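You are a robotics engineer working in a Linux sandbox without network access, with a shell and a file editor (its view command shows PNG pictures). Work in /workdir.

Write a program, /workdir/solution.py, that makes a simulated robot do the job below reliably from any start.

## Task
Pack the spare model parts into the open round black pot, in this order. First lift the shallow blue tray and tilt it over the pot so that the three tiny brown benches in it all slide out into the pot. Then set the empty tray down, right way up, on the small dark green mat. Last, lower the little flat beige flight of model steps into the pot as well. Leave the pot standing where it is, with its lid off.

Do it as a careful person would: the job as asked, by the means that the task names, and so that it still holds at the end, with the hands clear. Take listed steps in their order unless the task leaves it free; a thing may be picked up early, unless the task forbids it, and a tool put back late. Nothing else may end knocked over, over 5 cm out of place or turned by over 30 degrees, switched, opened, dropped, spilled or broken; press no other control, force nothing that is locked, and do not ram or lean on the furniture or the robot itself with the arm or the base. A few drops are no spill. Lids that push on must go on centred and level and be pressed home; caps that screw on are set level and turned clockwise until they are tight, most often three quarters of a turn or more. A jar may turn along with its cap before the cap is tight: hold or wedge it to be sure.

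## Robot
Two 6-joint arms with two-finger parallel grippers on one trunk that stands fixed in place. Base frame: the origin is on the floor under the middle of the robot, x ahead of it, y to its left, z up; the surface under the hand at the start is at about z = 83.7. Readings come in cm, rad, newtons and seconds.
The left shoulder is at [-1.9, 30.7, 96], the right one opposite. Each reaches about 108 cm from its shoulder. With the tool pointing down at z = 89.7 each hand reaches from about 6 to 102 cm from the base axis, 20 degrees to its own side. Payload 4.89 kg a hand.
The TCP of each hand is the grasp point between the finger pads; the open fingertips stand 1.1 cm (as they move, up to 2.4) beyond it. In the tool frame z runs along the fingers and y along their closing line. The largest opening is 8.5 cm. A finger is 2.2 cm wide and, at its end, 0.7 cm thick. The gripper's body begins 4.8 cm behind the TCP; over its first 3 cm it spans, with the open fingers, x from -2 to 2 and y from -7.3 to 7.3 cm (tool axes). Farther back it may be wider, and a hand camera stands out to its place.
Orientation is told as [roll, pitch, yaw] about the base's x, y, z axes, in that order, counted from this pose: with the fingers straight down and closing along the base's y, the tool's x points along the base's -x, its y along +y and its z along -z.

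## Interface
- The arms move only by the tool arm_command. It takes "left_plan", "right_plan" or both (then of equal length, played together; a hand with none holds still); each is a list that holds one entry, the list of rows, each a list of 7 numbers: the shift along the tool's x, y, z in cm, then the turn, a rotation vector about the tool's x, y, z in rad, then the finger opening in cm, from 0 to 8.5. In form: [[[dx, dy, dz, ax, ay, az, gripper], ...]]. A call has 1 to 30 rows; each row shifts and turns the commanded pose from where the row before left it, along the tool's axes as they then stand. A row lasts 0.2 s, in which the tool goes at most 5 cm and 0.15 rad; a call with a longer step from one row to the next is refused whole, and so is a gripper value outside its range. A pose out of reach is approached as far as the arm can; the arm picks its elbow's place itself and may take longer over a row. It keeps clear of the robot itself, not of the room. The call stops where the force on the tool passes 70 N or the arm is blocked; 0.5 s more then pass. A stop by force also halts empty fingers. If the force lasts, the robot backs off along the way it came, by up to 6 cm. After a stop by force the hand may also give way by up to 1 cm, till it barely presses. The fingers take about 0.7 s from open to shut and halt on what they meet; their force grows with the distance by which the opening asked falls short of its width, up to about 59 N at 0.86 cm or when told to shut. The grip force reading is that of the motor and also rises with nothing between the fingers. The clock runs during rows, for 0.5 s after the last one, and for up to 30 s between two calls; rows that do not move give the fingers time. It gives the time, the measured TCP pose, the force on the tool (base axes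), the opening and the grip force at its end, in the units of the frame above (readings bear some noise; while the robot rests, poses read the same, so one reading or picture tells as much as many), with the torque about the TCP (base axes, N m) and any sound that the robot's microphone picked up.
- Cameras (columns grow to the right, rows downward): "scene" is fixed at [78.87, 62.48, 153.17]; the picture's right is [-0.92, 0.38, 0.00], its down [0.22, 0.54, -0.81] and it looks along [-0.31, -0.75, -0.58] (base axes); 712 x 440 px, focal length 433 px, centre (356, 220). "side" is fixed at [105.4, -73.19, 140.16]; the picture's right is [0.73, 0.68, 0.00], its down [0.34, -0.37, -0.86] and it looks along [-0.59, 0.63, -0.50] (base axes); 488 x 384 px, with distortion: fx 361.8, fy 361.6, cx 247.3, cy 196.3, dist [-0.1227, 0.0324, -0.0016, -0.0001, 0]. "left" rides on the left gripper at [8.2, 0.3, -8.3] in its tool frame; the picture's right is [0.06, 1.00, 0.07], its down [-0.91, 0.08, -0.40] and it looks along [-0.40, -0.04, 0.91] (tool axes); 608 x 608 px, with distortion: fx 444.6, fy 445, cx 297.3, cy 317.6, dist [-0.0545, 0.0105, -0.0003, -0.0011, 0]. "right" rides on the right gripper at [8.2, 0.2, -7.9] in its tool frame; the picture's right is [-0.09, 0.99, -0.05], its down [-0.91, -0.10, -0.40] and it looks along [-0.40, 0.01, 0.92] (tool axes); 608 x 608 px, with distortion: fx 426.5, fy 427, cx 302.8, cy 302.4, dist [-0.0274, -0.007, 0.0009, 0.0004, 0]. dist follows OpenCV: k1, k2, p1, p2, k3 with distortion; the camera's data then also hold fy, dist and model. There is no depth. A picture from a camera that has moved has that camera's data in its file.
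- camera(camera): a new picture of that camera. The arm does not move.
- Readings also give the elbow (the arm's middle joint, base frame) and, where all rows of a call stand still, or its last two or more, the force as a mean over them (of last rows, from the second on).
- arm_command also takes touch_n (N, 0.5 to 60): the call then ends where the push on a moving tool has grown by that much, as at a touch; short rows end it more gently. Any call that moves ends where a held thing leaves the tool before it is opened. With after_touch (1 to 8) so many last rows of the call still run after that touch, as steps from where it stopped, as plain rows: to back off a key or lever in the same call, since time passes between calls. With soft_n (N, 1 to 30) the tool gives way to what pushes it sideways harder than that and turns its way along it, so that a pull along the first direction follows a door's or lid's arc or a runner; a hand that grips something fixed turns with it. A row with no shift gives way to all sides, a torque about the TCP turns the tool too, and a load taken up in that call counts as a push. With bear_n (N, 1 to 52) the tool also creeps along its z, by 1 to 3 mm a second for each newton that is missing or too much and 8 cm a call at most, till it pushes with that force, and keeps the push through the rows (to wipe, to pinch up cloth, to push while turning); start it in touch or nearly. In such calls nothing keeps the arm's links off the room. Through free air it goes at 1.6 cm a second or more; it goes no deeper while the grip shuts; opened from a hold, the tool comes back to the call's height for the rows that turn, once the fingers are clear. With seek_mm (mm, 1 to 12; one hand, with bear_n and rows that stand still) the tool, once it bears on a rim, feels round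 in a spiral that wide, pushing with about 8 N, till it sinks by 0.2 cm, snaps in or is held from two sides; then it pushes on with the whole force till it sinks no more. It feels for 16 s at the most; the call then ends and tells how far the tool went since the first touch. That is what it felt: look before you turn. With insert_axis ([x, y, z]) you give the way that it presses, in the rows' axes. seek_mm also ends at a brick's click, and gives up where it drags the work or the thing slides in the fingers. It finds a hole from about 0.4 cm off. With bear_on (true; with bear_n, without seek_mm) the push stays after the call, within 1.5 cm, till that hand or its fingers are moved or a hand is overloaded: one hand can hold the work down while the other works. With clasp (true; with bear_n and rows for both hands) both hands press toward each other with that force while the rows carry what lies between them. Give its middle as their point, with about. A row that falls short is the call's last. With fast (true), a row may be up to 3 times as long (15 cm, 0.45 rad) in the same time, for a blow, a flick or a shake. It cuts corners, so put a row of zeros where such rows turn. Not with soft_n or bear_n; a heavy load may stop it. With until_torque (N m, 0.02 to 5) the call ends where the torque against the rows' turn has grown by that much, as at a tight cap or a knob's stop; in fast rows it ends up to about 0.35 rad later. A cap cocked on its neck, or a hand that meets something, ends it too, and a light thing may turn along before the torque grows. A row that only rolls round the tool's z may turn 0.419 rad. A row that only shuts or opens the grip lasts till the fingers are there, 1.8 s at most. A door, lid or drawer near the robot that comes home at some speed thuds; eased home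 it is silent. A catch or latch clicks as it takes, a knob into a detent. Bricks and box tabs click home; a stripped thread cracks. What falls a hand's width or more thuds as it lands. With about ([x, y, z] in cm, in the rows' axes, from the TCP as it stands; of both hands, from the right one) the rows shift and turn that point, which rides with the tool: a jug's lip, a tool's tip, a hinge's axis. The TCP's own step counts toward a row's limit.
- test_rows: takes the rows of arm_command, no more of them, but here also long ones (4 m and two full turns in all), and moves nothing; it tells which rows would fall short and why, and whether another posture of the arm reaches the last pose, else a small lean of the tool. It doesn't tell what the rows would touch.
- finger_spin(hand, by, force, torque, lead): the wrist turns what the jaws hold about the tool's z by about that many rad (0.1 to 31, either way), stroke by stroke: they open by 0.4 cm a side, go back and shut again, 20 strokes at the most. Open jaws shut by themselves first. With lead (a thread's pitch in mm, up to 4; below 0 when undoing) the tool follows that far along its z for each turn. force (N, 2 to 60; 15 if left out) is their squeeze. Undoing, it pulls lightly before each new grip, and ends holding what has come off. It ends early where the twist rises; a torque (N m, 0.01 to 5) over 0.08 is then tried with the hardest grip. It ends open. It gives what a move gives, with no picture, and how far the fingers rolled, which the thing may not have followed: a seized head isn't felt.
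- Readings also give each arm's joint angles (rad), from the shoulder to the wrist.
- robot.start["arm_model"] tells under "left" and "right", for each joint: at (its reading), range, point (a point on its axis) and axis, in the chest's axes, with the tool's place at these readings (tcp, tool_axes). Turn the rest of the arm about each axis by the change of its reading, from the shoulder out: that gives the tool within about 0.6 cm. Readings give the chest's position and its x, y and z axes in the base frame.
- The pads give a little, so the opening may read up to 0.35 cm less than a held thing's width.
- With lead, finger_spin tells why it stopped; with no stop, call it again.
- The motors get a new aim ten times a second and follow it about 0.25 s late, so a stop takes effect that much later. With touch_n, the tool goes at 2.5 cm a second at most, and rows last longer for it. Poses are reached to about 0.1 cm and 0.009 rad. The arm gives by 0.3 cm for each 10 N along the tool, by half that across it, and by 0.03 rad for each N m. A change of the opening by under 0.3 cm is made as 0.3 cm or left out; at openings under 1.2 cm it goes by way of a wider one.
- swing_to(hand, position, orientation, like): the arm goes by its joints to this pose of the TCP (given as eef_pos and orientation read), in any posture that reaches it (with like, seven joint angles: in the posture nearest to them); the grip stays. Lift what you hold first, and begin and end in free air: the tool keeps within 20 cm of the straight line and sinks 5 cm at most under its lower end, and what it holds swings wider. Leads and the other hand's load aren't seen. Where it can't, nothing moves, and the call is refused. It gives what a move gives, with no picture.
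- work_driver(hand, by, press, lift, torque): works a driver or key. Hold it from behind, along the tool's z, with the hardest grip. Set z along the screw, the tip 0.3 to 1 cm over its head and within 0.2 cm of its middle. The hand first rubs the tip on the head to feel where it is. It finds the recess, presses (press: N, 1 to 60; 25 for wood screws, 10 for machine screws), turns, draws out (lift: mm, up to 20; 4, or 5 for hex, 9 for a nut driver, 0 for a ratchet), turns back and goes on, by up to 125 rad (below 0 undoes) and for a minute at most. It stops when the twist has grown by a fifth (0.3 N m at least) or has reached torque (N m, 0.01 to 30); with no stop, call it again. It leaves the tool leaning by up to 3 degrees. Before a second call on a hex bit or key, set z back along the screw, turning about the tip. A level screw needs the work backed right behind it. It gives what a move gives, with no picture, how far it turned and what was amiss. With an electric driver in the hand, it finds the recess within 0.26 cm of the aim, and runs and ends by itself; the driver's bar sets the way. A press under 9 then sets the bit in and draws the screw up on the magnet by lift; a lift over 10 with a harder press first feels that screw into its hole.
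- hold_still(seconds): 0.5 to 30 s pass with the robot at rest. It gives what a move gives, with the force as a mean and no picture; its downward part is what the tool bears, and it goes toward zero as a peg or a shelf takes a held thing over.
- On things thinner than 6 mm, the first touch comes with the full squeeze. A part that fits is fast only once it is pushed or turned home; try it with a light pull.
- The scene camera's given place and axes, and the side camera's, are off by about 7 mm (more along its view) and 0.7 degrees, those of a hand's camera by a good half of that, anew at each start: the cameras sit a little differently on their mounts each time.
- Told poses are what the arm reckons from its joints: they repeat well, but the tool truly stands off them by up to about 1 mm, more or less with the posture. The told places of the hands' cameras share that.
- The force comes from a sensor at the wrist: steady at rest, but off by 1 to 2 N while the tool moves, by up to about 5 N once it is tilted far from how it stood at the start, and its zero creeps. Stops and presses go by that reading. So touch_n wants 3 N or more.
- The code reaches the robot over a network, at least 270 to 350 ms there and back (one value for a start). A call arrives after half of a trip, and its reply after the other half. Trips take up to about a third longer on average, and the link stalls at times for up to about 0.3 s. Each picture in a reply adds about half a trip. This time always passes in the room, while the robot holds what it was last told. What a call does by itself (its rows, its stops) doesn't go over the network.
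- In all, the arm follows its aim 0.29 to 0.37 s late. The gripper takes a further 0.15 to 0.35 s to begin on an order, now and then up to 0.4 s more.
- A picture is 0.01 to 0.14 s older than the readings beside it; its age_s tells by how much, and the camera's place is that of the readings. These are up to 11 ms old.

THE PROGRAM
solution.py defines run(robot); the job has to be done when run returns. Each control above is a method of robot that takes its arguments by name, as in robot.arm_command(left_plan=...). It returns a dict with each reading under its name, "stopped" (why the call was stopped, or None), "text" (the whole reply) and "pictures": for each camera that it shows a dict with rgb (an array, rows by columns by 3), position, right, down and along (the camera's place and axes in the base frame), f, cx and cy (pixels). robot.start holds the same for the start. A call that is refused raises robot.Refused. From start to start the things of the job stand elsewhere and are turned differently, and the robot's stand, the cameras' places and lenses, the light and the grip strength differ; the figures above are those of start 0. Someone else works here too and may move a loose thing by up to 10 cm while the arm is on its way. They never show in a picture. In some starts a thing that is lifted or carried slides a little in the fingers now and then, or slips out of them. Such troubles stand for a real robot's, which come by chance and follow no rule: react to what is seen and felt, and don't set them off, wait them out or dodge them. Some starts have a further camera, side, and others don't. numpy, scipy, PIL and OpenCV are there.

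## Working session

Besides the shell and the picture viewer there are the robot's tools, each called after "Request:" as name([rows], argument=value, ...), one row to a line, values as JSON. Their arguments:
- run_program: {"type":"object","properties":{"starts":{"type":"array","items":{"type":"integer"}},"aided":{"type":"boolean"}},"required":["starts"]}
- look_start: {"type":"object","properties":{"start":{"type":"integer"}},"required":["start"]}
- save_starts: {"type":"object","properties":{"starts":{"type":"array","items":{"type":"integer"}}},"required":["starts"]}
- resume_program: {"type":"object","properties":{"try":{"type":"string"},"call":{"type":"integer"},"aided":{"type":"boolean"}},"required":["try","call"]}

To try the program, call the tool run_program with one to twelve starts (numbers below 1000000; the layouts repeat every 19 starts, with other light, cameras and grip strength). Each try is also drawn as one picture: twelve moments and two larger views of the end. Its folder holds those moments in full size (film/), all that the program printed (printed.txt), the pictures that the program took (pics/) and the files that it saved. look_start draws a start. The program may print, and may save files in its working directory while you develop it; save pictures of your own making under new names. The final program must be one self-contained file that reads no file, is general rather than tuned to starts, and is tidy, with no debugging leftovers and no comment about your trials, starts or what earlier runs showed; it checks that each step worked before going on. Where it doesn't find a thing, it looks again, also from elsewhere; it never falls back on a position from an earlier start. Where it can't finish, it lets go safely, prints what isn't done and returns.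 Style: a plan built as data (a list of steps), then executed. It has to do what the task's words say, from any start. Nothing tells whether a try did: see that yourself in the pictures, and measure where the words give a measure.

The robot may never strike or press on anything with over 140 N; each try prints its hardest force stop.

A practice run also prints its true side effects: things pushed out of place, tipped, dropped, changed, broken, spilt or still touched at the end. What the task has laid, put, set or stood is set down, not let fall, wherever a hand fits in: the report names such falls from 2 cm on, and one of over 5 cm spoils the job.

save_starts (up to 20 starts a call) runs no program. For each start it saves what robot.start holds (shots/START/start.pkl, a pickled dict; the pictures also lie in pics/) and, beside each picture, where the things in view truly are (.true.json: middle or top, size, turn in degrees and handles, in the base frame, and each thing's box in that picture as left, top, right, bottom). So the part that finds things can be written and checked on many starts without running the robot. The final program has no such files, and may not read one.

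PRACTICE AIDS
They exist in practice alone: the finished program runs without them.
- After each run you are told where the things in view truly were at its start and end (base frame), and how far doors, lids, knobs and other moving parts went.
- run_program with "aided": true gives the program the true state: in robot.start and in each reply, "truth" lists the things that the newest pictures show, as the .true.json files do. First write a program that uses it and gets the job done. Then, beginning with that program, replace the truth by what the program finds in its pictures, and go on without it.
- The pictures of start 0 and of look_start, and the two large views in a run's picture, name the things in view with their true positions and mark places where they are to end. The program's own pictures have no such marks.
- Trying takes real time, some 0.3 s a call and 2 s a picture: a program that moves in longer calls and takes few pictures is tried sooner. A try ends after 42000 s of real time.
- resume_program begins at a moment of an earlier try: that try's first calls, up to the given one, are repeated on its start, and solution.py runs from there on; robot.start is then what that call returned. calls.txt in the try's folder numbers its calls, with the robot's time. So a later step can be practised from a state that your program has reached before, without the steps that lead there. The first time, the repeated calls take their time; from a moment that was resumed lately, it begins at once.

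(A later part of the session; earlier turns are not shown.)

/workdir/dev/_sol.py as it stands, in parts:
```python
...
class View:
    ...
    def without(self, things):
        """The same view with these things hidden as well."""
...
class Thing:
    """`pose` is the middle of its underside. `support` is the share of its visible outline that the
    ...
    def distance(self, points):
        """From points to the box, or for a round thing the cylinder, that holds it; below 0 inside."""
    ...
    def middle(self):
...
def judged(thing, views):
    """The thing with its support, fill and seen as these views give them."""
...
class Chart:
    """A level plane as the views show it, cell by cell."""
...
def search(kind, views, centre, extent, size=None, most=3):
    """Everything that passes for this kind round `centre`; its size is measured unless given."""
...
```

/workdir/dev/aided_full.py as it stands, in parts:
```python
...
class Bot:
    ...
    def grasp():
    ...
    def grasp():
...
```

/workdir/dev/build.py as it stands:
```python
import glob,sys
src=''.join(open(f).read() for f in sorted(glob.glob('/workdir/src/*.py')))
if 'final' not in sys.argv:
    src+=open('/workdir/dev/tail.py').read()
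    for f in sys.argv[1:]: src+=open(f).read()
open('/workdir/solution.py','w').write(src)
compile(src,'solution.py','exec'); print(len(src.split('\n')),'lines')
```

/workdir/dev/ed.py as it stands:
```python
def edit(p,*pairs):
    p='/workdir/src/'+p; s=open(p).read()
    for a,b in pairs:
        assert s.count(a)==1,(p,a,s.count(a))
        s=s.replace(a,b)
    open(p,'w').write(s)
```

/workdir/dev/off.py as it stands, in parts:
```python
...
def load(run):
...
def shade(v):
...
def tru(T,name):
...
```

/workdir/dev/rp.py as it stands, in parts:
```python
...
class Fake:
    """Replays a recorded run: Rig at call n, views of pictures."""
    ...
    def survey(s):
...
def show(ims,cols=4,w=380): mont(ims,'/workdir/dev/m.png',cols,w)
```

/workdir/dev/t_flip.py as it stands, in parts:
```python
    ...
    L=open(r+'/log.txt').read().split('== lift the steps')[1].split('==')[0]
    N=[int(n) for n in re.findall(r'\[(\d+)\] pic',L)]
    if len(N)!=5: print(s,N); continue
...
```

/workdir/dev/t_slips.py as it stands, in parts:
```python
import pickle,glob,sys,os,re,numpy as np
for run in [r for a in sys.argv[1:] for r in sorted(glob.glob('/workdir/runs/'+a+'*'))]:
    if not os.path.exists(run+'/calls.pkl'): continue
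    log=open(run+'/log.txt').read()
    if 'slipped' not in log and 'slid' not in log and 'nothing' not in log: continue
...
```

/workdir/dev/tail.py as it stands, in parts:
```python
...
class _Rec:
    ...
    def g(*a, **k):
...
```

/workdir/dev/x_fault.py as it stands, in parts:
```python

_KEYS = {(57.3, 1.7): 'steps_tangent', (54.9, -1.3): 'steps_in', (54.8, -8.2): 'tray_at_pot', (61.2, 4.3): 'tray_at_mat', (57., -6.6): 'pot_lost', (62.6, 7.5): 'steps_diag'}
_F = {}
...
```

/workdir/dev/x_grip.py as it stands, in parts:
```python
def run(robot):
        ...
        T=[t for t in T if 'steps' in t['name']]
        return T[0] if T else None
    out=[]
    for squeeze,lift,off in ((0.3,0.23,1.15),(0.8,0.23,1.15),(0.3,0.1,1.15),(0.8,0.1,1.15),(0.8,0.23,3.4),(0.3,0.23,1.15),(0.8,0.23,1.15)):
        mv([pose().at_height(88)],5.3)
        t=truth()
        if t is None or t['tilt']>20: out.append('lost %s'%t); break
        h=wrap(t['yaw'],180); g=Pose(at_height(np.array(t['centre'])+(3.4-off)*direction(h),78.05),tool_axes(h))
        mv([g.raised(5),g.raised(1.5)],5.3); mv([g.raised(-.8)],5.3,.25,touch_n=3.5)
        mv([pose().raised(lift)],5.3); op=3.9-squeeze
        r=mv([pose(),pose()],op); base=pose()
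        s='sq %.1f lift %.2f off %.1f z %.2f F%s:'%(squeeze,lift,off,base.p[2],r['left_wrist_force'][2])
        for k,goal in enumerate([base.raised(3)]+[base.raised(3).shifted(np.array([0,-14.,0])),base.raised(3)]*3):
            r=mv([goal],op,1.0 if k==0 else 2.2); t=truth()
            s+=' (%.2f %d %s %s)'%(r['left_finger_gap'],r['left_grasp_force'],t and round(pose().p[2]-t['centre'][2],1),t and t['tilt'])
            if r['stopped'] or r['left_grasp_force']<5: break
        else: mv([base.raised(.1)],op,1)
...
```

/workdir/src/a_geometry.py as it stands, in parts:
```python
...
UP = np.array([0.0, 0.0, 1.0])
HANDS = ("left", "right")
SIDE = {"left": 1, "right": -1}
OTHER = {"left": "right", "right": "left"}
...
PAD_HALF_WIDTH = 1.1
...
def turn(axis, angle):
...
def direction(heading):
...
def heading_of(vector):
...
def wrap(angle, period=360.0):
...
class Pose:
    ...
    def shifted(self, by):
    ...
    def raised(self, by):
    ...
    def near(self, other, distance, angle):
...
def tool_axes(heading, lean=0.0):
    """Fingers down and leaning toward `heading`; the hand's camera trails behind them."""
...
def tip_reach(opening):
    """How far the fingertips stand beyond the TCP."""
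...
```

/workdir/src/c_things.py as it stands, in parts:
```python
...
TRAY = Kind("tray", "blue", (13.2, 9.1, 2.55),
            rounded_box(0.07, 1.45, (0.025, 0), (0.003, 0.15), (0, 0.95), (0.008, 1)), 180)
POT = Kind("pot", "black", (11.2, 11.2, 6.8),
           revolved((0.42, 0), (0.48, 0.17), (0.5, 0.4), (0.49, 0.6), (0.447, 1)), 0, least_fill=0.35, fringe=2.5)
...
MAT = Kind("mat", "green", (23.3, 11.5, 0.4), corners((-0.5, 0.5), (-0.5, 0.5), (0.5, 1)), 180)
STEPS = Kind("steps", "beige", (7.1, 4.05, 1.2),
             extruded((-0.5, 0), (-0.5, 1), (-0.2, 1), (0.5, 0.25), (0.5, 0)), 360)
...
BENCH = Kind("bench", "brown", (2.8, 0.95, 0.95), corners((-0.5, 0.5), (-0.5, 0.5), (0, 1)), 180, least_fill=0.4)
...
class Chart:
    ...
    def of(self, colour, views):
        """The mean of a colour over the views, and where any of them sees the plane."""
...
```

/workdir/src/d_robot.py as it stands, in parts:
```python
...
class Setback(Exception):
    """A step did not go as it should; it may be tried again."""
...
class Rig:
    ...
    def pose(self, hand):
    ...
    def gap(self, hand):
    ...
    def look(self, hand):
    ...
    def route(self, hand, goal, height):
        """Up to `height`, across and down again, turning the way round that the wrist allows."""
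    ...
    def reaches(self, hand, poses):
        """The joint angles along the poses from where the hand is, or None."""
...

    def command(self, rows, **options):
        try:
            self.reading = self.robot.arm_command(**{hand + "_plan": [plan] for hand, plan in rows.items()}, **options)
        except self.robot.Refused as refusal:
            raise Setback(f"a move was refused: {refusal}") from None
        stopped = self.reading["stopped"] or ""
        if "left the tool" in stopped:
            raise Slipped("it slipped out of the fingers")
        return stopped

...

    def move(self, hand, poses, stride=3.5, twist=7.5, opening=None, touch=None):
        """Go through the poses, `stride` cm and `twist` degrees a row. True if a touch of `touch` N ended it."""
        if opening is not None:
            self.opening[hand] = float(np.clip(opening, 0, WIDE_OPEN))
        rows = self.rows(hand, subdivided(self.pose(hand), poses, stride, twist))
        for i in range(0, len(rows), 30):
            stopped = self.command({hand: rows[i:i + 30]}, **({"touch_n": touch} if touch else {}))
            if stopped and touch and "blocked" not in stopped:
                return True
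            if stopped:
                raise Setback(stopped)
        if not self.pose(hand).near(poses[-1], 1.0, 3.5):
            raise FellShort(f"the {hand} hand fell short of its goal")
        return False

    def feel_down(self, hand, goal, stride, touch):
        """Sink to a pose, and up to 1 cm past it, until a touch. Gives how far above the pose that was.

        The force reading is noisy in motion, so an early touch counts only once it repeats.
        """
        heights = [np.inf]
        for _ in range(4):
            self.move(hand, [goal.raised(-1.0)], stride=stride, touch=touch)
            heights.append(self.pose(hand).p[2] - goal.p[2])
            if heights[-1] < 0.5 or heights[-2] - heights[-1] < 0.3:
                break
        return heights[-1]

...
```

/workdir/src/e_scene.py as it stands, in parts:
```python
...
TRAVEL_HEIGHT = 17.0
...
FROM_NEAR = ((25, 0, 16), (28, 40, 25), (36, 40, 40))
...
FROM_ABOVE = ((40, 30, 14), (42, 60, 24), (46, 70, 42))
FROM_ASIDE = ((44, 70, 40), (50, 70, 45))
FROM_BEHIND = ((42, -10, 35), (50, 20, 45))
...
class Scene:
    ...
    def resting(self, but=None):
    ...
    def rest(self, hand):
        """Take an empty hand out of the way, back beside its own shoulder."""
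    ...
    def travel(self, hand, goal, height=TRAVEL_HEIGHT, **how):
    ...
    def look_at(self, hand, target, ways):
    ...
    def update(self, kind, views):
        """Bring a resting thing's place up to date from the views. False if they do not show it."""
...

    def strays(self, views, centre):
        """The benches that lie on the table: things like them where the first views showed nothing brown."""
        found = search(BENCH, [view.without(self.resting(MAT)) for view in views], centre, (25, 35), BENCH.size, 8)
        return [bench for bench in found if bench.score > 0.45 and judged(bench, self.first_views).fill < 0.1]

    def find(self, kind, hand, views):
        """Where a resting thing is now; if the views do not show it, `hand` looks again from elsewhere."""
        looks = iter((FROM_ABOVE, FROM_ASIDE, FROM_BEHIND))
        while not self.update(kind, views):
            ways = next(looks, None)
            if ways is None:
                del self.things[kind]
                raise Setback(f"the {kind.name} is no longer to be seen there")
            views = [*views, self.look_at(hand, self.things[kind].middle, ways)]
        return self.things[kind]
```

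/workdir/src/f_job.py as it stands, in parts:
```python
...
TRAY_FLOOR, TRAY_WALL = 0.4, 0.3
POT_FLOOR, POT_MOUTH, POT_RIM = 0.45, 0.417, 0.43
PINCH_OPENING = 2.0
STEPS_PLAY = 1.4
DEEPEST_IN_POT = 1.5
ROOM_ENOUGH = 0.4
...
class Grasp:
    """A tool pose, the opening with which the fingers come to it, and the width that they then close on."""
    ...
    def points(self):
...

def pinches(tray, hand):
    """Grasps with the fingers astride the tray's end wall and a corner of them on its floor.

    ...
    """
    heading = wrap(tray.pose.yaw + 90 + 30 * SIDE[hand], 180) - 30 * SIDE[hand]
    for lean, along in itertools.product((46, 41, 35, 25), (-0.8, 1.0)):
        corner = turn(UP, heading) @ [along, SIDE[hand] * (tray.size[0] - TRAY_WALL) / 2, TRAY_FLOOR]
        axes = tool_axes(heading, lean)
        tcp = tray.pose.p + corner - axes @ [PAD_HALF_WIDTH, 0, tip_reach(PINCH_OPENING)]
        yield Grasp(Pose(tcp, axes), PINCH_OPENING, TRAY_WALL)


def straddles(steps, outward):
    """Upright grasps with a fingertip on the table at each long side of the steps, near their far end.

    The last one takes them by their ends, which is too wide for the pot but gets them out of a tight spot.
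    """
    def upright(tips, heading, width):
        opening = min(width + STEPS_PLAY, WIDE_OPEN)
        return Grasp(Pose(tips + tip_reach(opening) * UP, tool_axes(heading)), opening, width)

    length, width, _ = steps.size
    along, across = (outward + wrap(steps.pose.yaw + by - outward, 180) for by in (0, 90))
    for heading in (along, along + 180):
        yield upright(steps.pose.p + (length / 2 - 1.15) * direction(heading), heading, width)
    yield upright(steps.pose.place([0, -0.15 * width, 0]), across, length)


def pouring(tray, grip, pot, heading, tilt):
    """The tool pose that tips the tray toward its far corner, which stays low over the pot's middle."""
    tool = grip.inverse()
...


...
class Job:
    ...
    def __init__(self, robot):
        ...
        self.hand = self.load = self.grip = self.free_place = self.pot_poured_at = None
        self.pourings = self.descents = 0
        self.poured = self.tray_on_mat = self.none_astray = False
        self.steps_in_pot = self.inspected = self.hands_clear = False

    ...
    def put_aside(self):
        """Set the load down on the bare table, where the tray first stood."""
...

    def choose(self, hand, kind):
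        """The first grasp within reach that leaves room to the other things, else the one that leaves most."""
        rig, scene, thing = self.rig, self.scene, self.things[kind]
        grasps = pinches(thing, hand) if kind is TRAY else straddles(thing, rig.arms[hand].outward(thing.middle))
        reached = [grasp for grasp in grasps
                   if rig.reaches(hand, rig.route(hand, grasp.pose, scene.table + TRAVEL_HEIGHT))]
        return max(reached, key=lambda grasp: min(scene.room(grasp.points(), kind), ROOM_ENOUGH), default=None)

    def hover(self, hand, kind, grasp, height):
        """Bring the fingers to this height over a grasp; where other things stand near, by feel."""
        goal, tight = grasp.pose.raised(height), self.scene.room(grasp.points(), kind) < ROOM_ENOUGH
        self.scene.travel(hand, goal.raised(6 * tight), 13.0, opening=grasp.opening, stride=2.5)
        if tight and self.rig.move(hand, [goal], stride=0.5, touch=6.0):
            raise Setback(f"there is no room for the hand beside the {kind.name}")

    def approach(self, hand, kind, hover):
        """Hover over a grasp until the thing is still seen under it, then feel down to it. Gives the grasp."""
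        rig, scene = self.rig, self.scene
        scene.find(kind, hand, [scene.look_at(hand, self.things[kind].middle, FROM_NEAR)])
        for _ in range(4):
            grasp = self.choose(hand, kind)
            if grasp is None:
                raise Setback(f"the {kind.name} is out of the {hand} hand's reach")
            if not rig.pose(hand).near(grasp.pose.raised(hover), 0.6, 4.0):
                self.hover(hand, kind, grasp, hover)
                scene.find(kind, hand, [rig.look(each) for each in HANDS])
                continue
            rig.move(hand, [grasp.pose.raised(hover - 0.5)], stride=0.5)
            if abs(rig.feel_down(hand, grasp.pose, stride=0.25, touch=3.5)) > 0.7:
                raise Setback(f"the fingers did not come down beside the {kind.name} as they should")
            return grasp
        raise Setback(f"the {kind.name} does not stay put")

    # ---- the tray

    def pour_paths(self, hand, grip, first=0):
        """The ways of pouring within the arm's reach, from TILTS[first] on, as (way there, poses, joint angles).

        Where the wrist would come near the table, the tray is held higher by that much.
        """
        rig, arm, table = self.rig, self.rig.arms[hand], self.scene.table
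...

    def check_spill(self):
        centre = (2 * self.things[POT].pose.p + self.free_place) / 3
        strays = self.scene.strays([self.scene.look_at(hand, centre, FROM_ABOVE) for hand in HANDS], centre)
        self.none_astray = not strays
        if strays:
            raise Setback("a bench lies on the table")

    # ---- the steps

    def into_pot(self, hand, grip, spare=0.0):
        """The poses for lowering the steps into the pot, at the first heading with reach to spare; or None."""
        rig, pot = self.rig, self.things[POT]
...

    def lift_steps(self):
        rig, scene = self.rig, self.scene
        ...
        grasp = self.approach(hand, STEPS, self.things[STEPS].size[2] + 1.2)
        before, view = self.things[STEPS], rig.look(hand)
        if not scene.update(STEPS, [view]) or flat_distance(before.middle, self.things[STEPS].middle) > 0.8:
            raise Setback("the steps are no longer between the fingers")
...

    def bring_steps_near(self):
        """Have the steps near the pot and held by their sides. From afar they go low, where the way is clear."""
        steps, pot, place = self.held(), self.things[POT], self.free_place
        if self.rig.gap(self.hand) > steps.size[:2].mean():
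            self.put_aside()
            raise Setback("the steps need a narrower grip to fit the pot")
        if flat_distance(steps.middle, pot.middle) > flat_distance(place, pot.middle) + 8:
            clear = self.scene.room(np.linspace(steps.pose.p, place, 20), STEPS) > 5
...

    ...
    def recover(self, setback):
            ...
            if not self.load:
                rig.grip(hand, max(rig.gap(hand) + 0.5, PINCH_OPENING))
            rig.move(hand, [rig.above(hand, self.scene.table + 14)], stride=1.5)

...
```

```bash
cd /workdir/dev && python3 - <<'E'
from ed import edit
s=open('/workdir/src/f_job.py').read()
a=s.index('def straddles('); b=s.index('def pouring(')
s=s[:a]+'''def straddles(steps, outward):
    """Upright grasps with a fingertip on the table at each long side of the steps, near their far end."""
    length, width, _ = steps.size
    along, opening = outward + wrap(steps.pose.yaw - outward, 180), width + STEPS_PLAY
    for heading in (along, along + 180):
        tips = steps.pose.p + (length / 2 - 1.15) * direction(heading)
        yield Grasp(Pose(tips + tip_reach(opening) * UP, tool_axes(heading)), opening, width)


def presses(steps, pot, outward):
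    """Shut fingertips on top of the steps, with the flat of the hand toward the pot, to slide them away from it."""
    for along in (0, -0.33, 0.33):
        tips = steps.points(np.array([along, 0, 0.7]))
        heading = outward + wrap(heading_of(tips - pot.middle) - outward, 180)
        yield Grasp(Pose(tips + tip_reach(0) * UP, tool_axes(heading)), 0.0, 0.0)


'''+s[b:]
open('/workdir/src/f_job.py','w').write(s)
edit('f_job.py',
('''        grasps = pinches(thing, hand) if kind is TRAY else straddles(thing, rig.arms[hand].outward(thing.middle))
''','''        if kind is TRAY:
            grasps = pinches(thing, hand)
        else:
            outward = rig.arms[hand].outward(thing.middle)
            grasps = [*straddles(thing, outward), *presses(thing, self.things[POT], outward)]
'''),
('''        before, view = self.things[STEPS], rig.look(hand)
''','''        if not grasp.opening:
            self.slide_steps()
            raise Setback("the steps first had to be slid out of a tight spot")
        before, view = self.things[STEPS], rig.look(hand)
'''),
('''    def lift_steps(self):''','''    def slide_steps(self):
        """With the fingertips on the steps, draw them toward the free place, but no nearer to anything else."""
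        rig, scene, hand, steps = self.rig, self.scene, self.hand, self.things[STEPS]
        toward, room = heading_of(self.free_place - steps.middle), scene.room(steps.middle[None], STEPS)
        shifts = [7 * direction(toward + by) for by in sorted(range(-165, 181, 15), key=abs)]
        shift = max(shifts, key=lambda by: min(scene.room(steps.middle + np.linspace(0, by, 9), STEPS), room - 0.02))
        rig.move(hand, [rig.pose(hand).shifted(shift)], stride=0.4, bear_n=5.0)
        self.things[STEPS] = replace(steps, pose=steps.pose.shifted(shift))

    def lift_steps(self):'''),
('''        """Have the steps near the pot and held by their sides. From afar they go low, where the way is clear."""
''','''        """Carry steps from afar as far as the free place, low over the table if the way is clear."""
'''),
('''        if self.rig.gap(self.hand) > steps.size[:2].mean():
            self.put_aside()
            raise Setback("the steps need a narrower grip to fit the pot")
''',''),
('''f"the {kind.name} does not stay put"''','''f"the hand did not settle over the {kind.name}"'''),
('''f"the {kind.name} is out of the {hand} hand's reach"''','''f"the {hand} hand cannot reach the {kind.name}"'''))
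edit('e_scene.py',('''f"the {kind.name} is no longer to be seen there"''','''f"lost sight of the {kind.name}"'''))
edit('d_robot.py',
('''opening=None, touch=None):
        """Go through the poses, `stride` cm and `twist` degrees a row. True if a touch of `touch` N ended it."""''',
'''opening=None, **options):
        """Go through the poses, `stride` cm and `twist` degrees a row. True if a touch (touch_n) ended it."""'''),
('''**({"touch_n": touch} if touch else {}))
            if stopped and touch and''','''**options)
            if stopped and "touch_n" in options and'''),
('''def feel_down(self, hand, goal, stride, touch):''','''def feel_down(self, hand, goal, stride, touch_n):'''),
('''stride=stride, touch=touch)''','''stride=stride, touch_n=touch_n)'''))
import re
s=open('/workdir/src/f_job.py').read(); open('/workdir/src/f_job.py','w').write(re.sub(r'\btouch=','touch_n=',s))
t=open('x_fault.py').read().replace("'steps_in', (54.8, -8.2): 'tray_at_pot'","'steps_tangent', (54.8, -8.2): 'steps_tangent'"); open('x_fault2.py','w').write(t)
E
cd ..; grep -n "touch" src/*.py | cut -c1-140 | head -20; python3 dev/build.py dev/x_fault2.py
```

```text
src/d_robot.py:199:        """Go through the poses, `stride` cm and `twist` degrees a row. True if a touch (touch_n) ended it."""
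src/d_robot.py:205:            if stopped and "touch_n" in options and "blocked" not in stopped:
src/d_robot.py:213:    def feel_down(self, hand, goal, stride, touch_n):
src/d_robot.py:214:        """Sink to a pose, and up to 1 cm past it, until a touch. Gives how far above the pose that was.
src/d_robot.py:216:        The force reading is noisy in motion, so an early touch counts only once it repeats.
src/d_robot.py:220:            self.move(hand, [goal.raised(-1.0)], stride=stride, touch_n=touch_n)
src/f_job.py:176:        """Lower the load to this pose until it touches, let go of it and draw back."""
src/f_job.py:180:        short = rig.feel_down(hand, goal, stride=0.2, touch_n=3.5)
src/f_job.py:220:        if tight and self.rig.move(hand, [goal], stride=0.5, touch_n=6.0):
src/f_job.py:236:            if abs(rig.feel_down(hand, grasp.pose, stride=0.25, touch_n=3.5)) > 0.7:
src/f_job.py:454:        short = rig.feel_down(hand, steep, stride=0.35, touch_n=4.0)
src/f_job.py:461:            if not rig.move(hand, [flat.raised(short + 0.1)], twist=1.0, touch_n=4.0):
src/f_job.py:462:                rig.move(hand, [flat.raised(-0.5)], stride=0.2, touch_n=4.0)
1673 lines
```

Request:
run_program(starts=[42,45], aided=true)

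```text
start 42: the program ran to its end; ended at 405 s after 204 calls; force stops 0; side effects: none; picture: runs/026_start42/film.png
truly, at the start (base frame, cm): parts tray middle [57.3, 1.7, 85.6], turned -84.0 degrees; airbrush cleaning pot middle [60.0, -22.3, 87.8], turned 136.0 degrees; model waiting bench middle [55.8, 1.5, 85.3], turned -84.0 degrees; model waiting bench middle [58.8, 1.9, 85.3], turned -84.0 degrees; model waiting bench middle [57.3, 1.7, 85.3], turned -84.0 degrees; small craft mat middle [80.4, -3.6, 84.6], turned -84.0 degrees; model entrance steps middle [45.0, 19.3, 84.9], turned -152.0 degrees
truly, at the end (base frame, cm): parts tray middle [80.1, -3.7, 86.1], turned -83.0 degrees; airbrush cleaning pot middle [61.0, -23.6, 87.8], turned 115.0 degrees; model waiting bench middle [55.9, -22.9, 85.3], turned -44.0 degrees; model waiting bench middle [59.6, -27.9, 85.1], turned -167.0 degrees; model waiting bench middle [59.5, -26.2, 85.1], turned -8.0 degrees; small craft mat middle [80.4, -3.6, 84.5], turned -84.0 degrees; model entrance steps middle [60.2, -23.5, 85.7], turned 135.0 degrees; cleaning pot lid middle [64.9, -42.9, 89.0], turned -84.0 degrees
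truly, parts that move: magnifier turns from -5 (shut) to 95 (open) degrees: -0.2 at the start, -0.4 to -0.2 on the way, -0.4 at the end; magnifier wing nut turns from -180 (shut) to 90 (open) degrees: 0 at the start, 0 to 0 on the way, 0 at the end; spare-clamp wing nut turns from -180 (shut) to 90 (open) degrees: 0 at the start, 0 to 0 on the way, 0 at the end; clip arm turns from -60 (shut) to 60 (open) degrees: -0 at the start, -0 to -0 on the way, -0 at the end; stand cross bar turns from -60 (shut) to 60 (open) degrees: 0 at the start, 0 to 0 on the way, 0 at the end; spare clamp pin turns from -50 (shut) to 50 (open) degrees: -0 at the start, -0 to -0 on the way, -0 at the end; crocodile clip turns from 0 (shut) to 26 (open) degrees: -0 at the start, -0 to -0 on the way, -0 at the end; clip wing nut turns from -180 (shut) to 90 (open) degrees: 0 at the start, 0 to 0 on the way, 0 at the end
leave no bench beside the pot: a bench lies on the table
INJECT steps_tangent
lower the steps into the pot: injected
lift the steps: there is no room for the hand beside the steps
lift the steps: there is no room for the hand beside the steps
lift the steps: there is no room for the hand beside the steps
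lift the steps: the fingers did not come down beside the steps as they should
lift the steps: the fingers did not come down beside the steps as they should
lift the steps: the steps first had to be slid out of a tight spot
lift the steps: the steps first had to be slid out of a tight spot
not done: leave no bench beside the pot

start 45: the program ran to its end; ended at 309 s after 163 calls; force stops 0; side effects: none; picture: runs/026_start45/film.png
truly, at the start (base frame, cm): parts tray middle [54.8, -8.2, 86.2], turned -97.0 degrees; airbrush cleaning pot middle [56.4, -31.0, 88.3], turned -138.0 degrees; model waiting bench middle [53.4, -8.0, 85.9], turned -97.0 degrees; model waiting bench middle [56.2, -8.3, 85.9], turned -97.0 degrees; model waiting bench middle [54.8, -8.2, 85.9], turned -97.0 degrees; small craft mat middle [75.3, -18.0, 85.2], turned -97.0 degrees; model entrance steps middle [52.0, 17.0, 85.5], turned 147.0 degrees; magnifier middle [78.8, -2.1, 90.6], turned to -0.2 degrees (shut -5.0, open 95.0); magnifier wing nut middle [84.5, -3.2, 93.8], turned to 0.0 degrees (shut -180.0, open 90.0)
truly, at the end (base frame, cm): parts tray middle [74.9, -17.6, 86.6], turned -96.0 degrees; airbrush cleaning pot middle [56.4, -31.0, 88.3], turned -138.0 degrees; model waiting bench middle [55.0, -29.7, 85.7], turned -145.0 degrees; model waiting bench middle [59.8, -29.5, 85.7], turned -35.0 degrees; model waiting bench middle [55.4, -33.0, 85.7], turned 110.0 degrees; small craft mat middle [75.3, -18.0, 85.2], turned -97.0 degrees; model entrance steps middle [57.6, -32.8, 86.4], turned -39.0 degrees; cleaning pot lid middle [52.5, -51.5, 89.5], turned -97.0 degrees
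truly, parts that move: magnifier turns from -5 (shut) to 95 (open) degrees: -0.2 at the start, -0.4 to -0.2 on the way, -0.4 at the end; magnifier wing nut turns from -180 (shut) to 90 (open) degrees: 0 at the start, 0 to 0 on the way, 0 at the end; clip arm turns from -60 (shut) to 60 (open) degrees: -0 at the start, -0 to -0 on the way, -0 at the end; crocodile clip turns from 0 (shut) to 26 (open) degrees: -0.1 at the start, -0.1 to -0.1 on the way, -0.1 at the end; clip wing nut turns from -180 (shut) to 90 (open) degrees: 0 at the start, 0 to 0 on the way, 0 at the end; pliers handle turns from 0 (shut) to 50 (open) degrees: 34 at the start, 34 to 34 on the way, 34 at the end; spare clamp pin turns from -50 (shut) to 50 (open) degrees: -0 at the start, -0 to -0 on the way, -0 at the end; spare-clamp wing nut turns from -180 (shut) to 90 (open) degrees: -0 at the start, -0 to -0 on the way, -0 at the end
INJECT steps_tangent
lower the steps into the pot: injected
lift the steps: the steps first had to be slid out of a tight spot
done
```

```bash
cd /workdir; grep -E 'strays|pot p' runs/026_start42/log.txt | head -3 | cut -c1-200; grep -E 'strays' runs/026_start42/log.txt | cut -c1-200;  grep -v ' pic ' runs/026_start42/log.txt | sed -n '/PRINT lower.*injected/,$p' | sed -E 's/ tilt 0.0 size\[[^]]*\]//; s/e?ft hand.*/TOUCH/' | grep -E 'TOUCH|PRINT|update' | cut -c1-100 | head -32; cd dev; cat > t_v2.py <<'E'
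from rp import *
import re
run='/workdir/runs/'+sys.argv[1]; F=Fake(run); sc=F.survey()
L=open(run+'/log.txt').read()
i=L.index(' strays'); ns=[int(x) for x in re.findall(r'\[(\d+)\] pic',L[:i])][-2:]+[int(x) for x in re.findall(r'\[(\d+)\] pic',L[L.index('injected'):])][:1]
show([shade(F.view(n)) for n in ns],3,450)
E
python3 t_v2.py 026_start42
```

```text
  pot p[ 58.45 -23.86  87.89] yaw 0.0 tilt 0.0 size[11.7 11.7  7.3] sup 0.89 fill 0.83 seen 5.87
 update True pot p[ 58.45 -23.94  87.89] yaw 0.0 tilt 0.0 size[11.7 11.7  7.3] sup 0.91 fill 0.99 seen 1.00
 update True pot p[ 58.46 -23.94  87.89] yaw 0.0 tilt 0.0 size[11.7 11.7  7.3] sup 0.83 fill 0.97 seen 1.00
 strays ['bench p[39.3  18.34 84.72] yaw -88.3 tilt 0.0 size[2.8  0.95 0.95] sup 0.60 fill 0.90 seen 0.61', 'bench p[39.8  11.97 84.72] yaw -73.4 tilt 0.0 size[2.8  0.95 0.95] sup 0.60 fill 0.78 seen 
PRINT lower the steps into the pot: injected
 update True steps p[ 58.81 -15.91  84.96] yaw 0.3 sup 0.98 fill 1.00 seen 1.00
   [102] t192 left 12 [ 61.24 -15.91  93.  ] [   0.   -0. -109.] F [0.3 0.6 1.1] gap 0.0 TOUCH
PRINT lift the steps: there is no room for the hand beside the steps
 update True steps p[ 58.81 -15.94  84.96] yaw 0.2 sup 0.99 fill 1.00 seen 0.74
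   [109] t209 left 13 [ 61.25 -15.94  93.04] [  -0.    0. -109.] F [-0.7  0.4  1.1] gap 0.0 TOUCH
PRINT lift the steps: there is no room for the hand beside the steps
 update True steps p[ 58.78 -15.92  84.96] yaw 0.3 sup 0.99 fill 1.00 seen 0.74
   [116] t227 left 12 [ 61.17 -15.9   92.24] [   0.    0. -109.] F [-0.8  1.9  1.7] gap 0.0 TOUCH
PRINT lift the steps: there is no room for the hand beside the steps
 update True steps p[ 58.81 -15.91  84.96] yaw 0.2 sup 0.99 fill 1.00 seen 0.74
 update True steps p[ 58.91 -16.08  84.96] yaw 0.1 sup 0.98 fill 1.00 seen 0.54
   [127] t249 left 13 [ 61.3  -16.05  88.84] [   0.   -0. -110.] F [0.2 0.7 0.3] gap 0.0 TOUCH
   [128] t250 left 9 [ 61.3  -16.04  88.84] [   0.   -0. -110.] F [0.1 0.8 0.6] gap 0.0 TOUCH
PRINT lift the steps: the fingers did not come down beside the steps as they should
 update True steps p[ 58.8  -15.89  84.96] yaw 0.3 sup 0.99 fill 1.00 seen 0.74
 update True steps p[ 58.9  -16.09  84.96] yaw 0.1 sup 0.98 fill 1.00 seen 0.53
   [139] t274 left 13 [ 61.32 -16.15  88.62] [   0.   -0. -110.] F [0.  1.1 0.5] gap 0.0 TOUCH
   [140] t275 left 8 [ 61.32 -16.15  88.62] [   0.   -0. -110.] F [0.  1.6 1. ] gap 0.0 TOUCH
PRINT lift the steps: the fingers did not come down beside the steps as they should
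 update True steps p[ 58.78 -15.91  84.96] yaw 0.4 sup 0.99 fill 1.00 seen 0.74
 update True steps p[ 58.89 -16.09  84.96] yaw 0.0 sup 0.94 fill 1.00 seen 0.54
   [151] t298 left 13 [ 61.34 -16.02  88.34] [   0.    0. -110.] F [ 0.3 -0.3  0.1] gap 0.0 TOUCH
   [152] t300 left 7 [ 61.25 -16.09  88.21] [   0.    0. -110.] F [ 0.7  0.2 -0.1] gap 0.0 TOUCH
PRINT lift the steps: the steps first had to be slid out of a tight spot
 update True steps p[58.69 -9.94 84.96] yaw -1.3 sup 0.99 fill 1.00 seen 1.00
 update True steps p[ 58.79 -10.08  84.96] yaw -2.0 sup 0.80 fill 1.00 seen 0.99
   [163] t325 left 13 [ 58.79 -10.1   87.92] [  0.  -0. -91.] F [0.5 0.  0.4] gap 0.0 TOUCH
PRINT lift the steps: the steps first had to be slid out of a tight spot
 update True steps p[58.17 -3.17 84.96] yaw -1.5 sup 0.99 fill 1.00 seen 1.00
 update True steps p[58.09 -3.19 84.96] yaw -1.6 sup 0.97 fill 0.98 seen 1.66
   [174] t348 left 13 [60.6  -3.32 86.25] [-0.  0. -1.] F [-0.1  0.6  0.9] gap 5.71 TOUCH
```

View /workdir/dev/m.png

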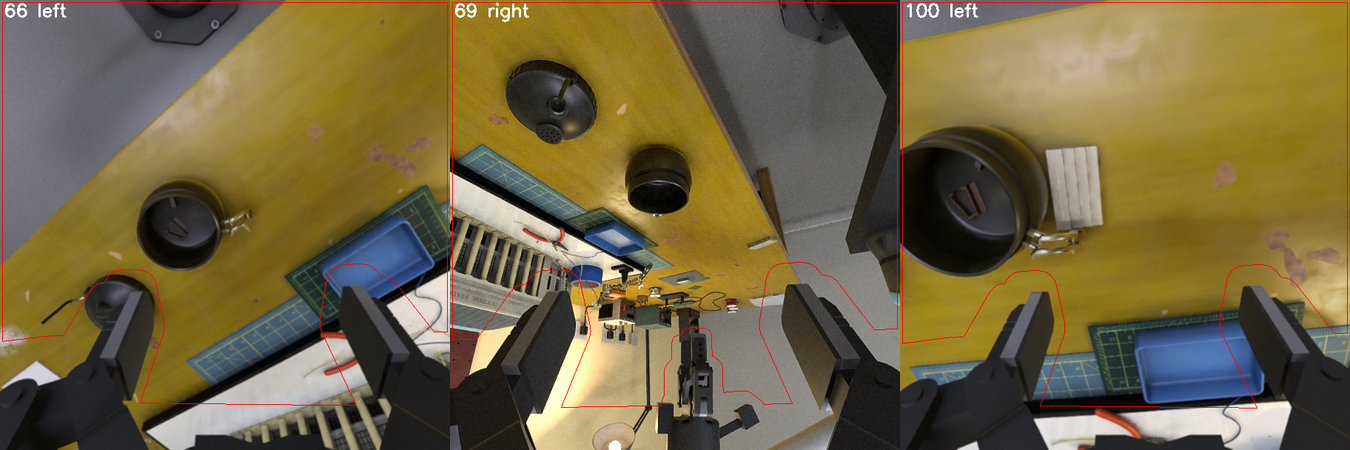

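```bash
cd /workdir && grep -E 'steps p' runs/024_start41/log.txt | head -2 | cut -c1-100;  grep -v ' pic ' runs/024_start41/log.txt | sed -n '/== lift the tray/,/== pour/p' | sed -E 's/e?ft hand.*/TOUCH/' | grep left | cut -c1-110; cd dev; cat > t_room.py <<'E'
from rp import *
import json
seen={}
for f in sorted(glob.glob('/workdir/shots/*/pics/*.true.json')):
    n=int(f.split('/')[3])%19
    T=json.load(open(f)); T=T if isinstance(T,list) else T['things']
    seen.setdefault(n,{}).update({t['name']:t for t in T})
out=[]
for n,T in sorted(seen.items()):
    def th(kind):
        c,s,y=tru(T,kind.name); return Thing(kind,Pose(c-s[2]/2*UP,turn(UP,y)),s)
    try: tray,steps,pot=th(TRAY),th(STEPS),th(POT)
    except KeyError: continue
    edge=np.vstack([np.linspace(a,b,20) for a,b in itertools.combinations(steps.points(),2)])
    out.append('%d: gap %.1f room %.1f pot-tray %.1f'%(n,tray.distance(edge).min(),max(steps.distance(g.points()).min() for g in pinches(tray,'left')),pot.distance(tray.points()).min()))
print(' | '.join(out))
E
python3 t_room.py
```

```text
  steps p[60.61 17.46 84.84] yaw 96.1 tilt 0.0 size[7.45 4.26 1.24] sup 0.93 fill 1.00 seen 6.10
 update True steps p[60.65 17.46 84.84] yaw 96.1 tilt 0.0 size[7.45 4.26 1.24] sup 0.99 fill 1.00 se
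   [17] t29 left 14 [ 59.87   5.5  100.83] [ 0.  6. -0.] F [ 0.6 -0.2 -0.1] gap 8.51  
   [19] t34 left 10 [57.63 11.91 96.59] [ -0. -46.   4.] F [-2.5  0.8  4. ] gap 2.0  
   [20] t37 left 12 [57.74 11.92 90.52] [  0. -46.   5.] F [-2.4  1.3  4.2] gap 2.0  
   [23] t39 left 1 [57.5  11.9  90.14] [ -0. -46.   5.] F [-2.5  1.5  3.7] gap 2.0  
   [24] t43 left 17 [57.64 11.89 87.08] [  0. -46.   5.] F [-2.3  1.3  4.7] gap 2.04 TOUCH
   [25] t44 left 1 [57.63 11.88 87.15] [  0. -46.   5.] F [-2.5  1.3  3.6] gap 2.0  
   [26] t46 left 2 [57.63 11.87 87.16] [  0. -46.   5.] F [-2.6  1.3  3.7] gap 0.33  
   [27] t49 left 7 [57.6  11.84 96.57] [  0. -46.   5.] F [-2.8  1.2  2.4] gap 0.33  
0: gap 20.4 room 15.9 pot-tray 7.6 | 1: gap 19.3 room 15.3 pot-tray 9.1 | 2: gap 26.6 room 21.5 pot-tray 15.5 | 3: gap 1.4 room -0.2 pot-tray 3.1 | 4: gap 10.9 room 8.1 pot-tray 12.7 | 5: gap 14.5 room 11.0 pot-tray 7.4 | 6: gap 19.1 room 15.4 pot-tray 5.3 | 7: gap 14.6 room 10.7 pot-tray 11.5 | 8: gap 28.1 room 26.2 pot-tray 17.6 | 9: gap 6.2 room 8.2 pot-tray 19.4 | 10: gap 7.9 room 10.5 pot-tray 6.9 | 11: gap 23.4 room 19.0 pot-tray 7.4 | 12: gap 5.6 room 6.8 pot-tray 5.3 | 13: gap 16.1 room 13.4 pot-tray 6.9 | 14: gap 2.3 room 2.5 pot-tray 13.6 | 15: gap 34.5 room 29.6 pot-tray 13.1 | 16: gap 2.6 room 6.2 pot-tray 12.5 | 17: gap 18.0 room 14.5 pot-tray 11.2 | 18: gap 2.8 room 5.3 pot-tray 4.3
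```

```bash
cd /workdir/dev && python3 - <<'E'
from ed import edit
edit('f_job.py',
('''    for lean, along in itertools.product((46, 41, 35, 25), (-0.8, 1.0)):
        corner = turn(UP, heading) @ [along, SIDE[hand] * (tray.size[0] - TRAY_WALL) / 2, TRAY_FLOOR]
        axes = tool_axes(heading, lean)
        tcp = tray.pose.p + corner - axes @ [PAD_HALF_WIDTH, 0, tip_reach(PINCH_OPENING)]
        yield Grasp(Pose(tcp, axes), PINCH_OPENING, TRAY_WALL)
''','''    for lean, (opening, inset), along in itertools.product((46, 41, 35, 25), ((2.0, 0), (1.4, 0.15)), (-0.8, 1, 2.4)):
        corner = turn(UP, heading) @ [along, SIDE[hand] * ((tray.size[0] - TRAY_WALL) / 2 - inset), TRAY_FLOOR]
        axes = tool_axes(heading, lean)
        tcp = tray.pose.p + corner - axes @ [PAD_HALF_WIDTH, 0, tip_reach(opening)]
        yield Grasp(Pose(tcp, axes), opening, TRAY_WALL)
'''),
('''PINCH_OPENING = 2.0
''',''),
('''max(rig.gap(hand) + 0.5, PINCH_OPENING)''','''max(rig.gap(hand) + 0.5, 1.4)'''))
E
cat > t_room2.py <<'E'
from rp import *
rng=np.random.default_rng(0)
tray=Thing(TRAY,Pose(np.array([60.,0,0]),turn(UP,-90)),np.array([13.4,9.3,2.6]))
G=list(pinches(tray,'left')); P=[g.points() for g in G]; R=[]
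while len(R)<400:
    st=Thing(STEPS,Pose(np.array([rng.uniform(48,72),rng.uniform(6,16),0]),turn(UP,rng.uniform(0,360))),np.array([7.2,4.1,1.2]))
    edge=np.vstack([np.linspace(a,b,20) for a,b in itertools.combinations(st.points(),2)]); g=tray.distance(edge).min()
    if .9<g<2.5: r=[st.distance(p).min() for p in P]; k=int(np.argmax(np.minimum(r,.4))); R.append((g,r[k],k,max(r[:6])))
R=np.array(R); print(np.percentile(R[:,1],[0,5,10,25,50]),np.percentile(R[:,3],[0,5,10,25,50]),np.bincount(R[:,2].astype(int)))
E
python3 t_room2.py
```

```text
[-0.26  0.49  0.63  1.04  1.55] [-0.31  0.52  0.93  1.48  1.88] [338  25  11  11   1   1   8   0   0   0   0   0   0   0   0   1   0   0   0   0   1   2   0   1]
```

```bash
cd /workdir/dev && python3 - <<'E'
from ed import edit
s=open('/workdir/src/f_job.py').read()
a=s.index('    def choose('); b=s.index('    # ---- the tray\n')
s=s[:a]+'''    def choose(self, hand, kind):
        """The first grasp within reach, preferring those that were not blocked before and leave room to other things."""
        rig, scene, thing = self.rig, self.scene, self.things[kind]
        outward = rig.arms[hand].outward(thing.middle)
        if kind is TRAY:
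            groups = [pinches(thing, hand, lean) for lean in PINCH_LEANS]
        else:
            groups = [[*straddles(thing, outward), *presses(thing, self.things[POT], outward)]]
        for group in groups:
            room = {grasp: min(scene.room(grasp.points(), kind), ROOM_ENOUGH) for grasp in group}
            blocks = {grasp: sum(grasp.pose.near(pose, 1.0, 10.0) for pose in self.blocked) for grasp in room}
            for grasp in sorted(room, key=lambda grasp: (blocks[grasp], -room[grasp])):
                way = rig.route(hand, grasp.pose, scene.table + TRAVEL_HEIGHT)
                if room[grasp] > ROOM_ENOUGH - POT.fringe and rig.reaches(hand, way):
                    return grasp
        return None

    def hover(self, hand, kind, grasp, height):
        """Bring the fingers to this height over a grasp; where other things stand near, by feel."""
        goal, tight = grasp.pose.raised(height), self.scene.room(grasp.points(), kind) < ROOM_ENOUGH
        self.scene.travel(hand, goal.raised(6) if tight else goal, 13.0, opening=grasp.opening, stride=2.5)
        if tight and self.rig.move(hand, [goal], stride=0.5, touch_n=4.5):
            self.blocked.append(grasp.pose)
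            raise Setback(f"there is no room for the hand beside the {kind.name}")

    def approach(self, hand, kind, height):
        """Hover over a grasp until the thing is still seen under it, then feel down to it. Gives the grasp."""
        rig, scene = self.rig, self.scene
        scene.find(kind, hand, [scene.look_at(hand, self.things[kind].middle, FROM_NEAR)])
        for _ in range(4):
            grasp = self.choose(hand, kind)
            if grasp is None:
                raise Setback(f"the {hand} hand cannot reach the {kind.name}")
            if not rig.pose(hand).near(grasp.pose.raised(height), 0.6, 4.0):
                self.hover(hand, kind, grasp, height)
                scene.find(kind, hand, [rig.look(each) for each in HANDS])
                continue
            rig.move(hand, [grasp.pose.raised(height - 0.5)], stride=0.5, opening=grasp.opening)
            if abs(rig.feel_down(hand, grasp.pose, stride=0.25, touch_n=3.5)) > 0.7:
                self.blocked.append(grasp.pose)
                raise Setback(f"the fingers did not come down beside the {kind.name} as they should")
            return grasp
        raise Setback(f"the hand did not settle over the {kind.name}")

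'''+s[b:]
a=s.index('    def check_spill'); b=s.index('    # ---- the steps\n')
s=s[:a]+'''    def check_spill(self):
        """Look down on both sides of the pot for benches that missed it."""
        scene, pot = self.scene, self.things[POT].pose.p
        aside = 8 * direction(heading_of(self.free_place - pot))
        scene.rest(OTHER[self.hand])
        views = [scene.look_at(self.hand, target, FROM_HIGH) for target in (pot - aside / 2, pot + aside)]
        self.none_astray = not scene.strays(views, pot + aside)
        if not self.none_astray:
            raise Setback("a bench lies on the table")

'''+s[b:]
open('/workdir/src/f_job.py','w').write(s)
s=open('/workdir/src/e_scene.py').read()
a=s.index('    def strays('); b=s.index('    def find(')
s=s[:a]+'''    def strays(self, views, centre):
        """The benches on the table: things like them amid wood, where the first views showed nothing brown."""
        def amid_wood(bench):
            wood, seen = Chart(bench.pose.p, (2.5, 2.5)).of("wood", views)
            return wood.sum() > 0.65 * seen.sum()

        views = [view.without(self.resting(MAT)) for view in views]
        return [bench for bench in search(BENCH, views, centre, (25, 35), BENCH.size, most=8)
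                if bench.score > 0.5 and amid_wood(bench) and judged(bench, self.first_views).fill < 0.1]

'''+s[b:]
s=s.replace('''FROM_ASIDE = (''','''FROM_HIGH = ((38, 0, 4), *FROM_ABOVE)
FROM_ASIDE = (''')
open('/workdir/src/e_scene.py','w').write(s)
E
cat > t_stray3.py <<'E'
from rp import *
import re
for run in [r for a in sys.argv[1:] for r in sorted(glob.glob('/workdir/runs/'+a+'*'))]:
    F=Fake(run); sc=F.survey(); sc.first_views=[v.without(sc.resting(MAT)) for v in F.V]
    L=open(run+'/log.txt').read(); i=L.index(' strays') if ' strays' in L else len(L)
    V=[F.view(int(x)) for x in re.findall(r'\[(\d+)\] pic',L[:i])[-2:]]
    print(os.path.basename(run),[(t.middle[:2].round(1).tolist(),round(float(t.score),2)) for t in sc.strays(V,sc.things[POT].pose.p+[0,8,0])])
E
python3 t_stray3.py 019_start29 020 026; cd ..; python3 dev/build.py
```

```text
019_start29 [([69.1, -1.5], 0.63), ([62.6, -8.8], 0.68), ([57.8, -4.3], 0.7), ([69.1, -1.6], 0.63)]
020_start29 [([62.7, -10.1], 0.8), ([62.1, -6.0], 0.61)]
026_start42 []
026_start45 []
1646 lines
```

```bash
cd /workdir/dev && python3 - <<'E'
from ed import edit
edit('f_job.py',
('def pinches(tray, hand):','def pinches(tray, hand, lean):'),
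('''    for lean, (opening, inset), along in itertools.product((46, 41, 35, 25), ((2.0, 0), (1.4, 0.15)), (-0.8, 1, 2.4)):
''','''    axes = tool_axes(heading, lean)
    for (opening, inset), along in itertools.product(((2.0, 0.0), (1.4, 0.15)), (-0.8, 1.0, 2.4)):
'''),
('''        axes = tool_axes(heading, lean)
        tcp =''','''        tcp ='''),
('STEPS_PLAY = 1.4\n','PINCH_LEANS = (46, 41, 35, 25)\nSTEPS_PLAY = 1.4\n'),
('''        self.pourings = self.descents = 0
''','''        self.blocked = []
        self.pourings = self.descents = 0
'''),
('''        heading = outward + wrap(heading_of(tips - pot.middle) - outward, 180)
        yield Grasp(Pose(tips + tip_reach(0) * UP, tool_axes(heading)), 0.0, 0.0)
''','''        away = heading_of(tips - pot.middle)
        tcp = tips + 0.7 * direction(away) + tip_reach(0) * UP
        yield Grasp(Pose(tcp, tool_axes(outward + wrap(away - outward, 180))), 0.0, 0.0)
'''))
E
cd ..; python3 dev/build.py dev/x_fault2.py
```

```text
1691 lines
```

Request:
run_program(starts=[42], aided=true)

```text
start 42: the program ran to its end; ended at 314 s after 170 calls; force stops 0; side effects: model entrance steps was let fall 2 cm into its place; picture: runs/027_start42/film.png
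truly, at the start (base frame, cm): parts tray middle [57.3, 1.7, 85.6], turned -84.0 degrees; airbrush cleaning pot middle [60.0, -22.3, 87.8], turned 136.0 degrees; model waiting bench middle [55.8, 1.5, 85.3], turned -84.0 degrees; model waiting bench middle [58.8, 1.9, 85.3], turned -84.0 degrees; model waiting bench middle [57.3, 1.7, 85.3], turned -84.0 degrees; small craft mat middle [80.4, -3.6, 84.6], turned -84.0 degrees; model entrance steps middle [45.0, 19.3, 84.9], turned -152.0 degrees
truly, at the end (base frame, cm): parts tray middle [80.0, -3.8, 86.1], turned -83.0 degrees; airbrush cleaning pot middle [59.9, -22.7, 87.8], turned 134.0 degrees; model waiting bench middle [59.6, -21.1, 85.4], turned -175.0 degrees; model waiting bench middle [57.1, -26.5, 85.1], turned -12.0 degrees; model waiting bench middle [56.2, -20.5, 85.3], turned 41.0 degrees; small craft mat middle [80.4, -3.6, 84.5], turned -84.0 degrees; model entrance steps middle [58.8, -24.1, 85.4], turned 140.0 degrees; cleaning pot lid middle [64.9, -42.9, 89.0], turned -84.0 degrees
truly, parts that move: magnifier turns from -5 (shut) to 95 (open) degrees: -0.2 at the start, -0.3 to -0.2 on the way, -0.3 at the end; magnifier wing nut turns from -180 (shut) to 90 (open) degrees: 0 at the start, 0 to 0 on the way, 0 at the end; spare-clamp wing nut turns from -180 (shut) to 90 (open) degrees: 0 at the start, 0 to 0 on the way, 0 at the end; clip arm turns from -60 (shut) to 60 (open) degrees: -0 at the start, -0 to -0 on the way, -0 at the end; stand cross bar turns from -60 (shut) to 60 (open) degrees: 0 at the start, 0 to 0 on the way, 0 at the end; spare clamp pin turns from -50 (shut) to 50 (open) degrees: -0 at the start, -0 to -0 on the way, -0 at the end; crocodile clip turns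 from 0 (shut) to 26 (open) degrees: -0 at the start, -0 to -0 on the way, -0 at the end; clip wing nut turns from -180 (shut) to 90 (open) degrees: 0 at the start, 0 to 0 on the way, 0 at the end
lift the tray: it slipped out of the fingers
set the tray on the mat: the tray had slid too far in the fingers
INJECT steps_tangent
lower the steps into the pot: injected
done
```

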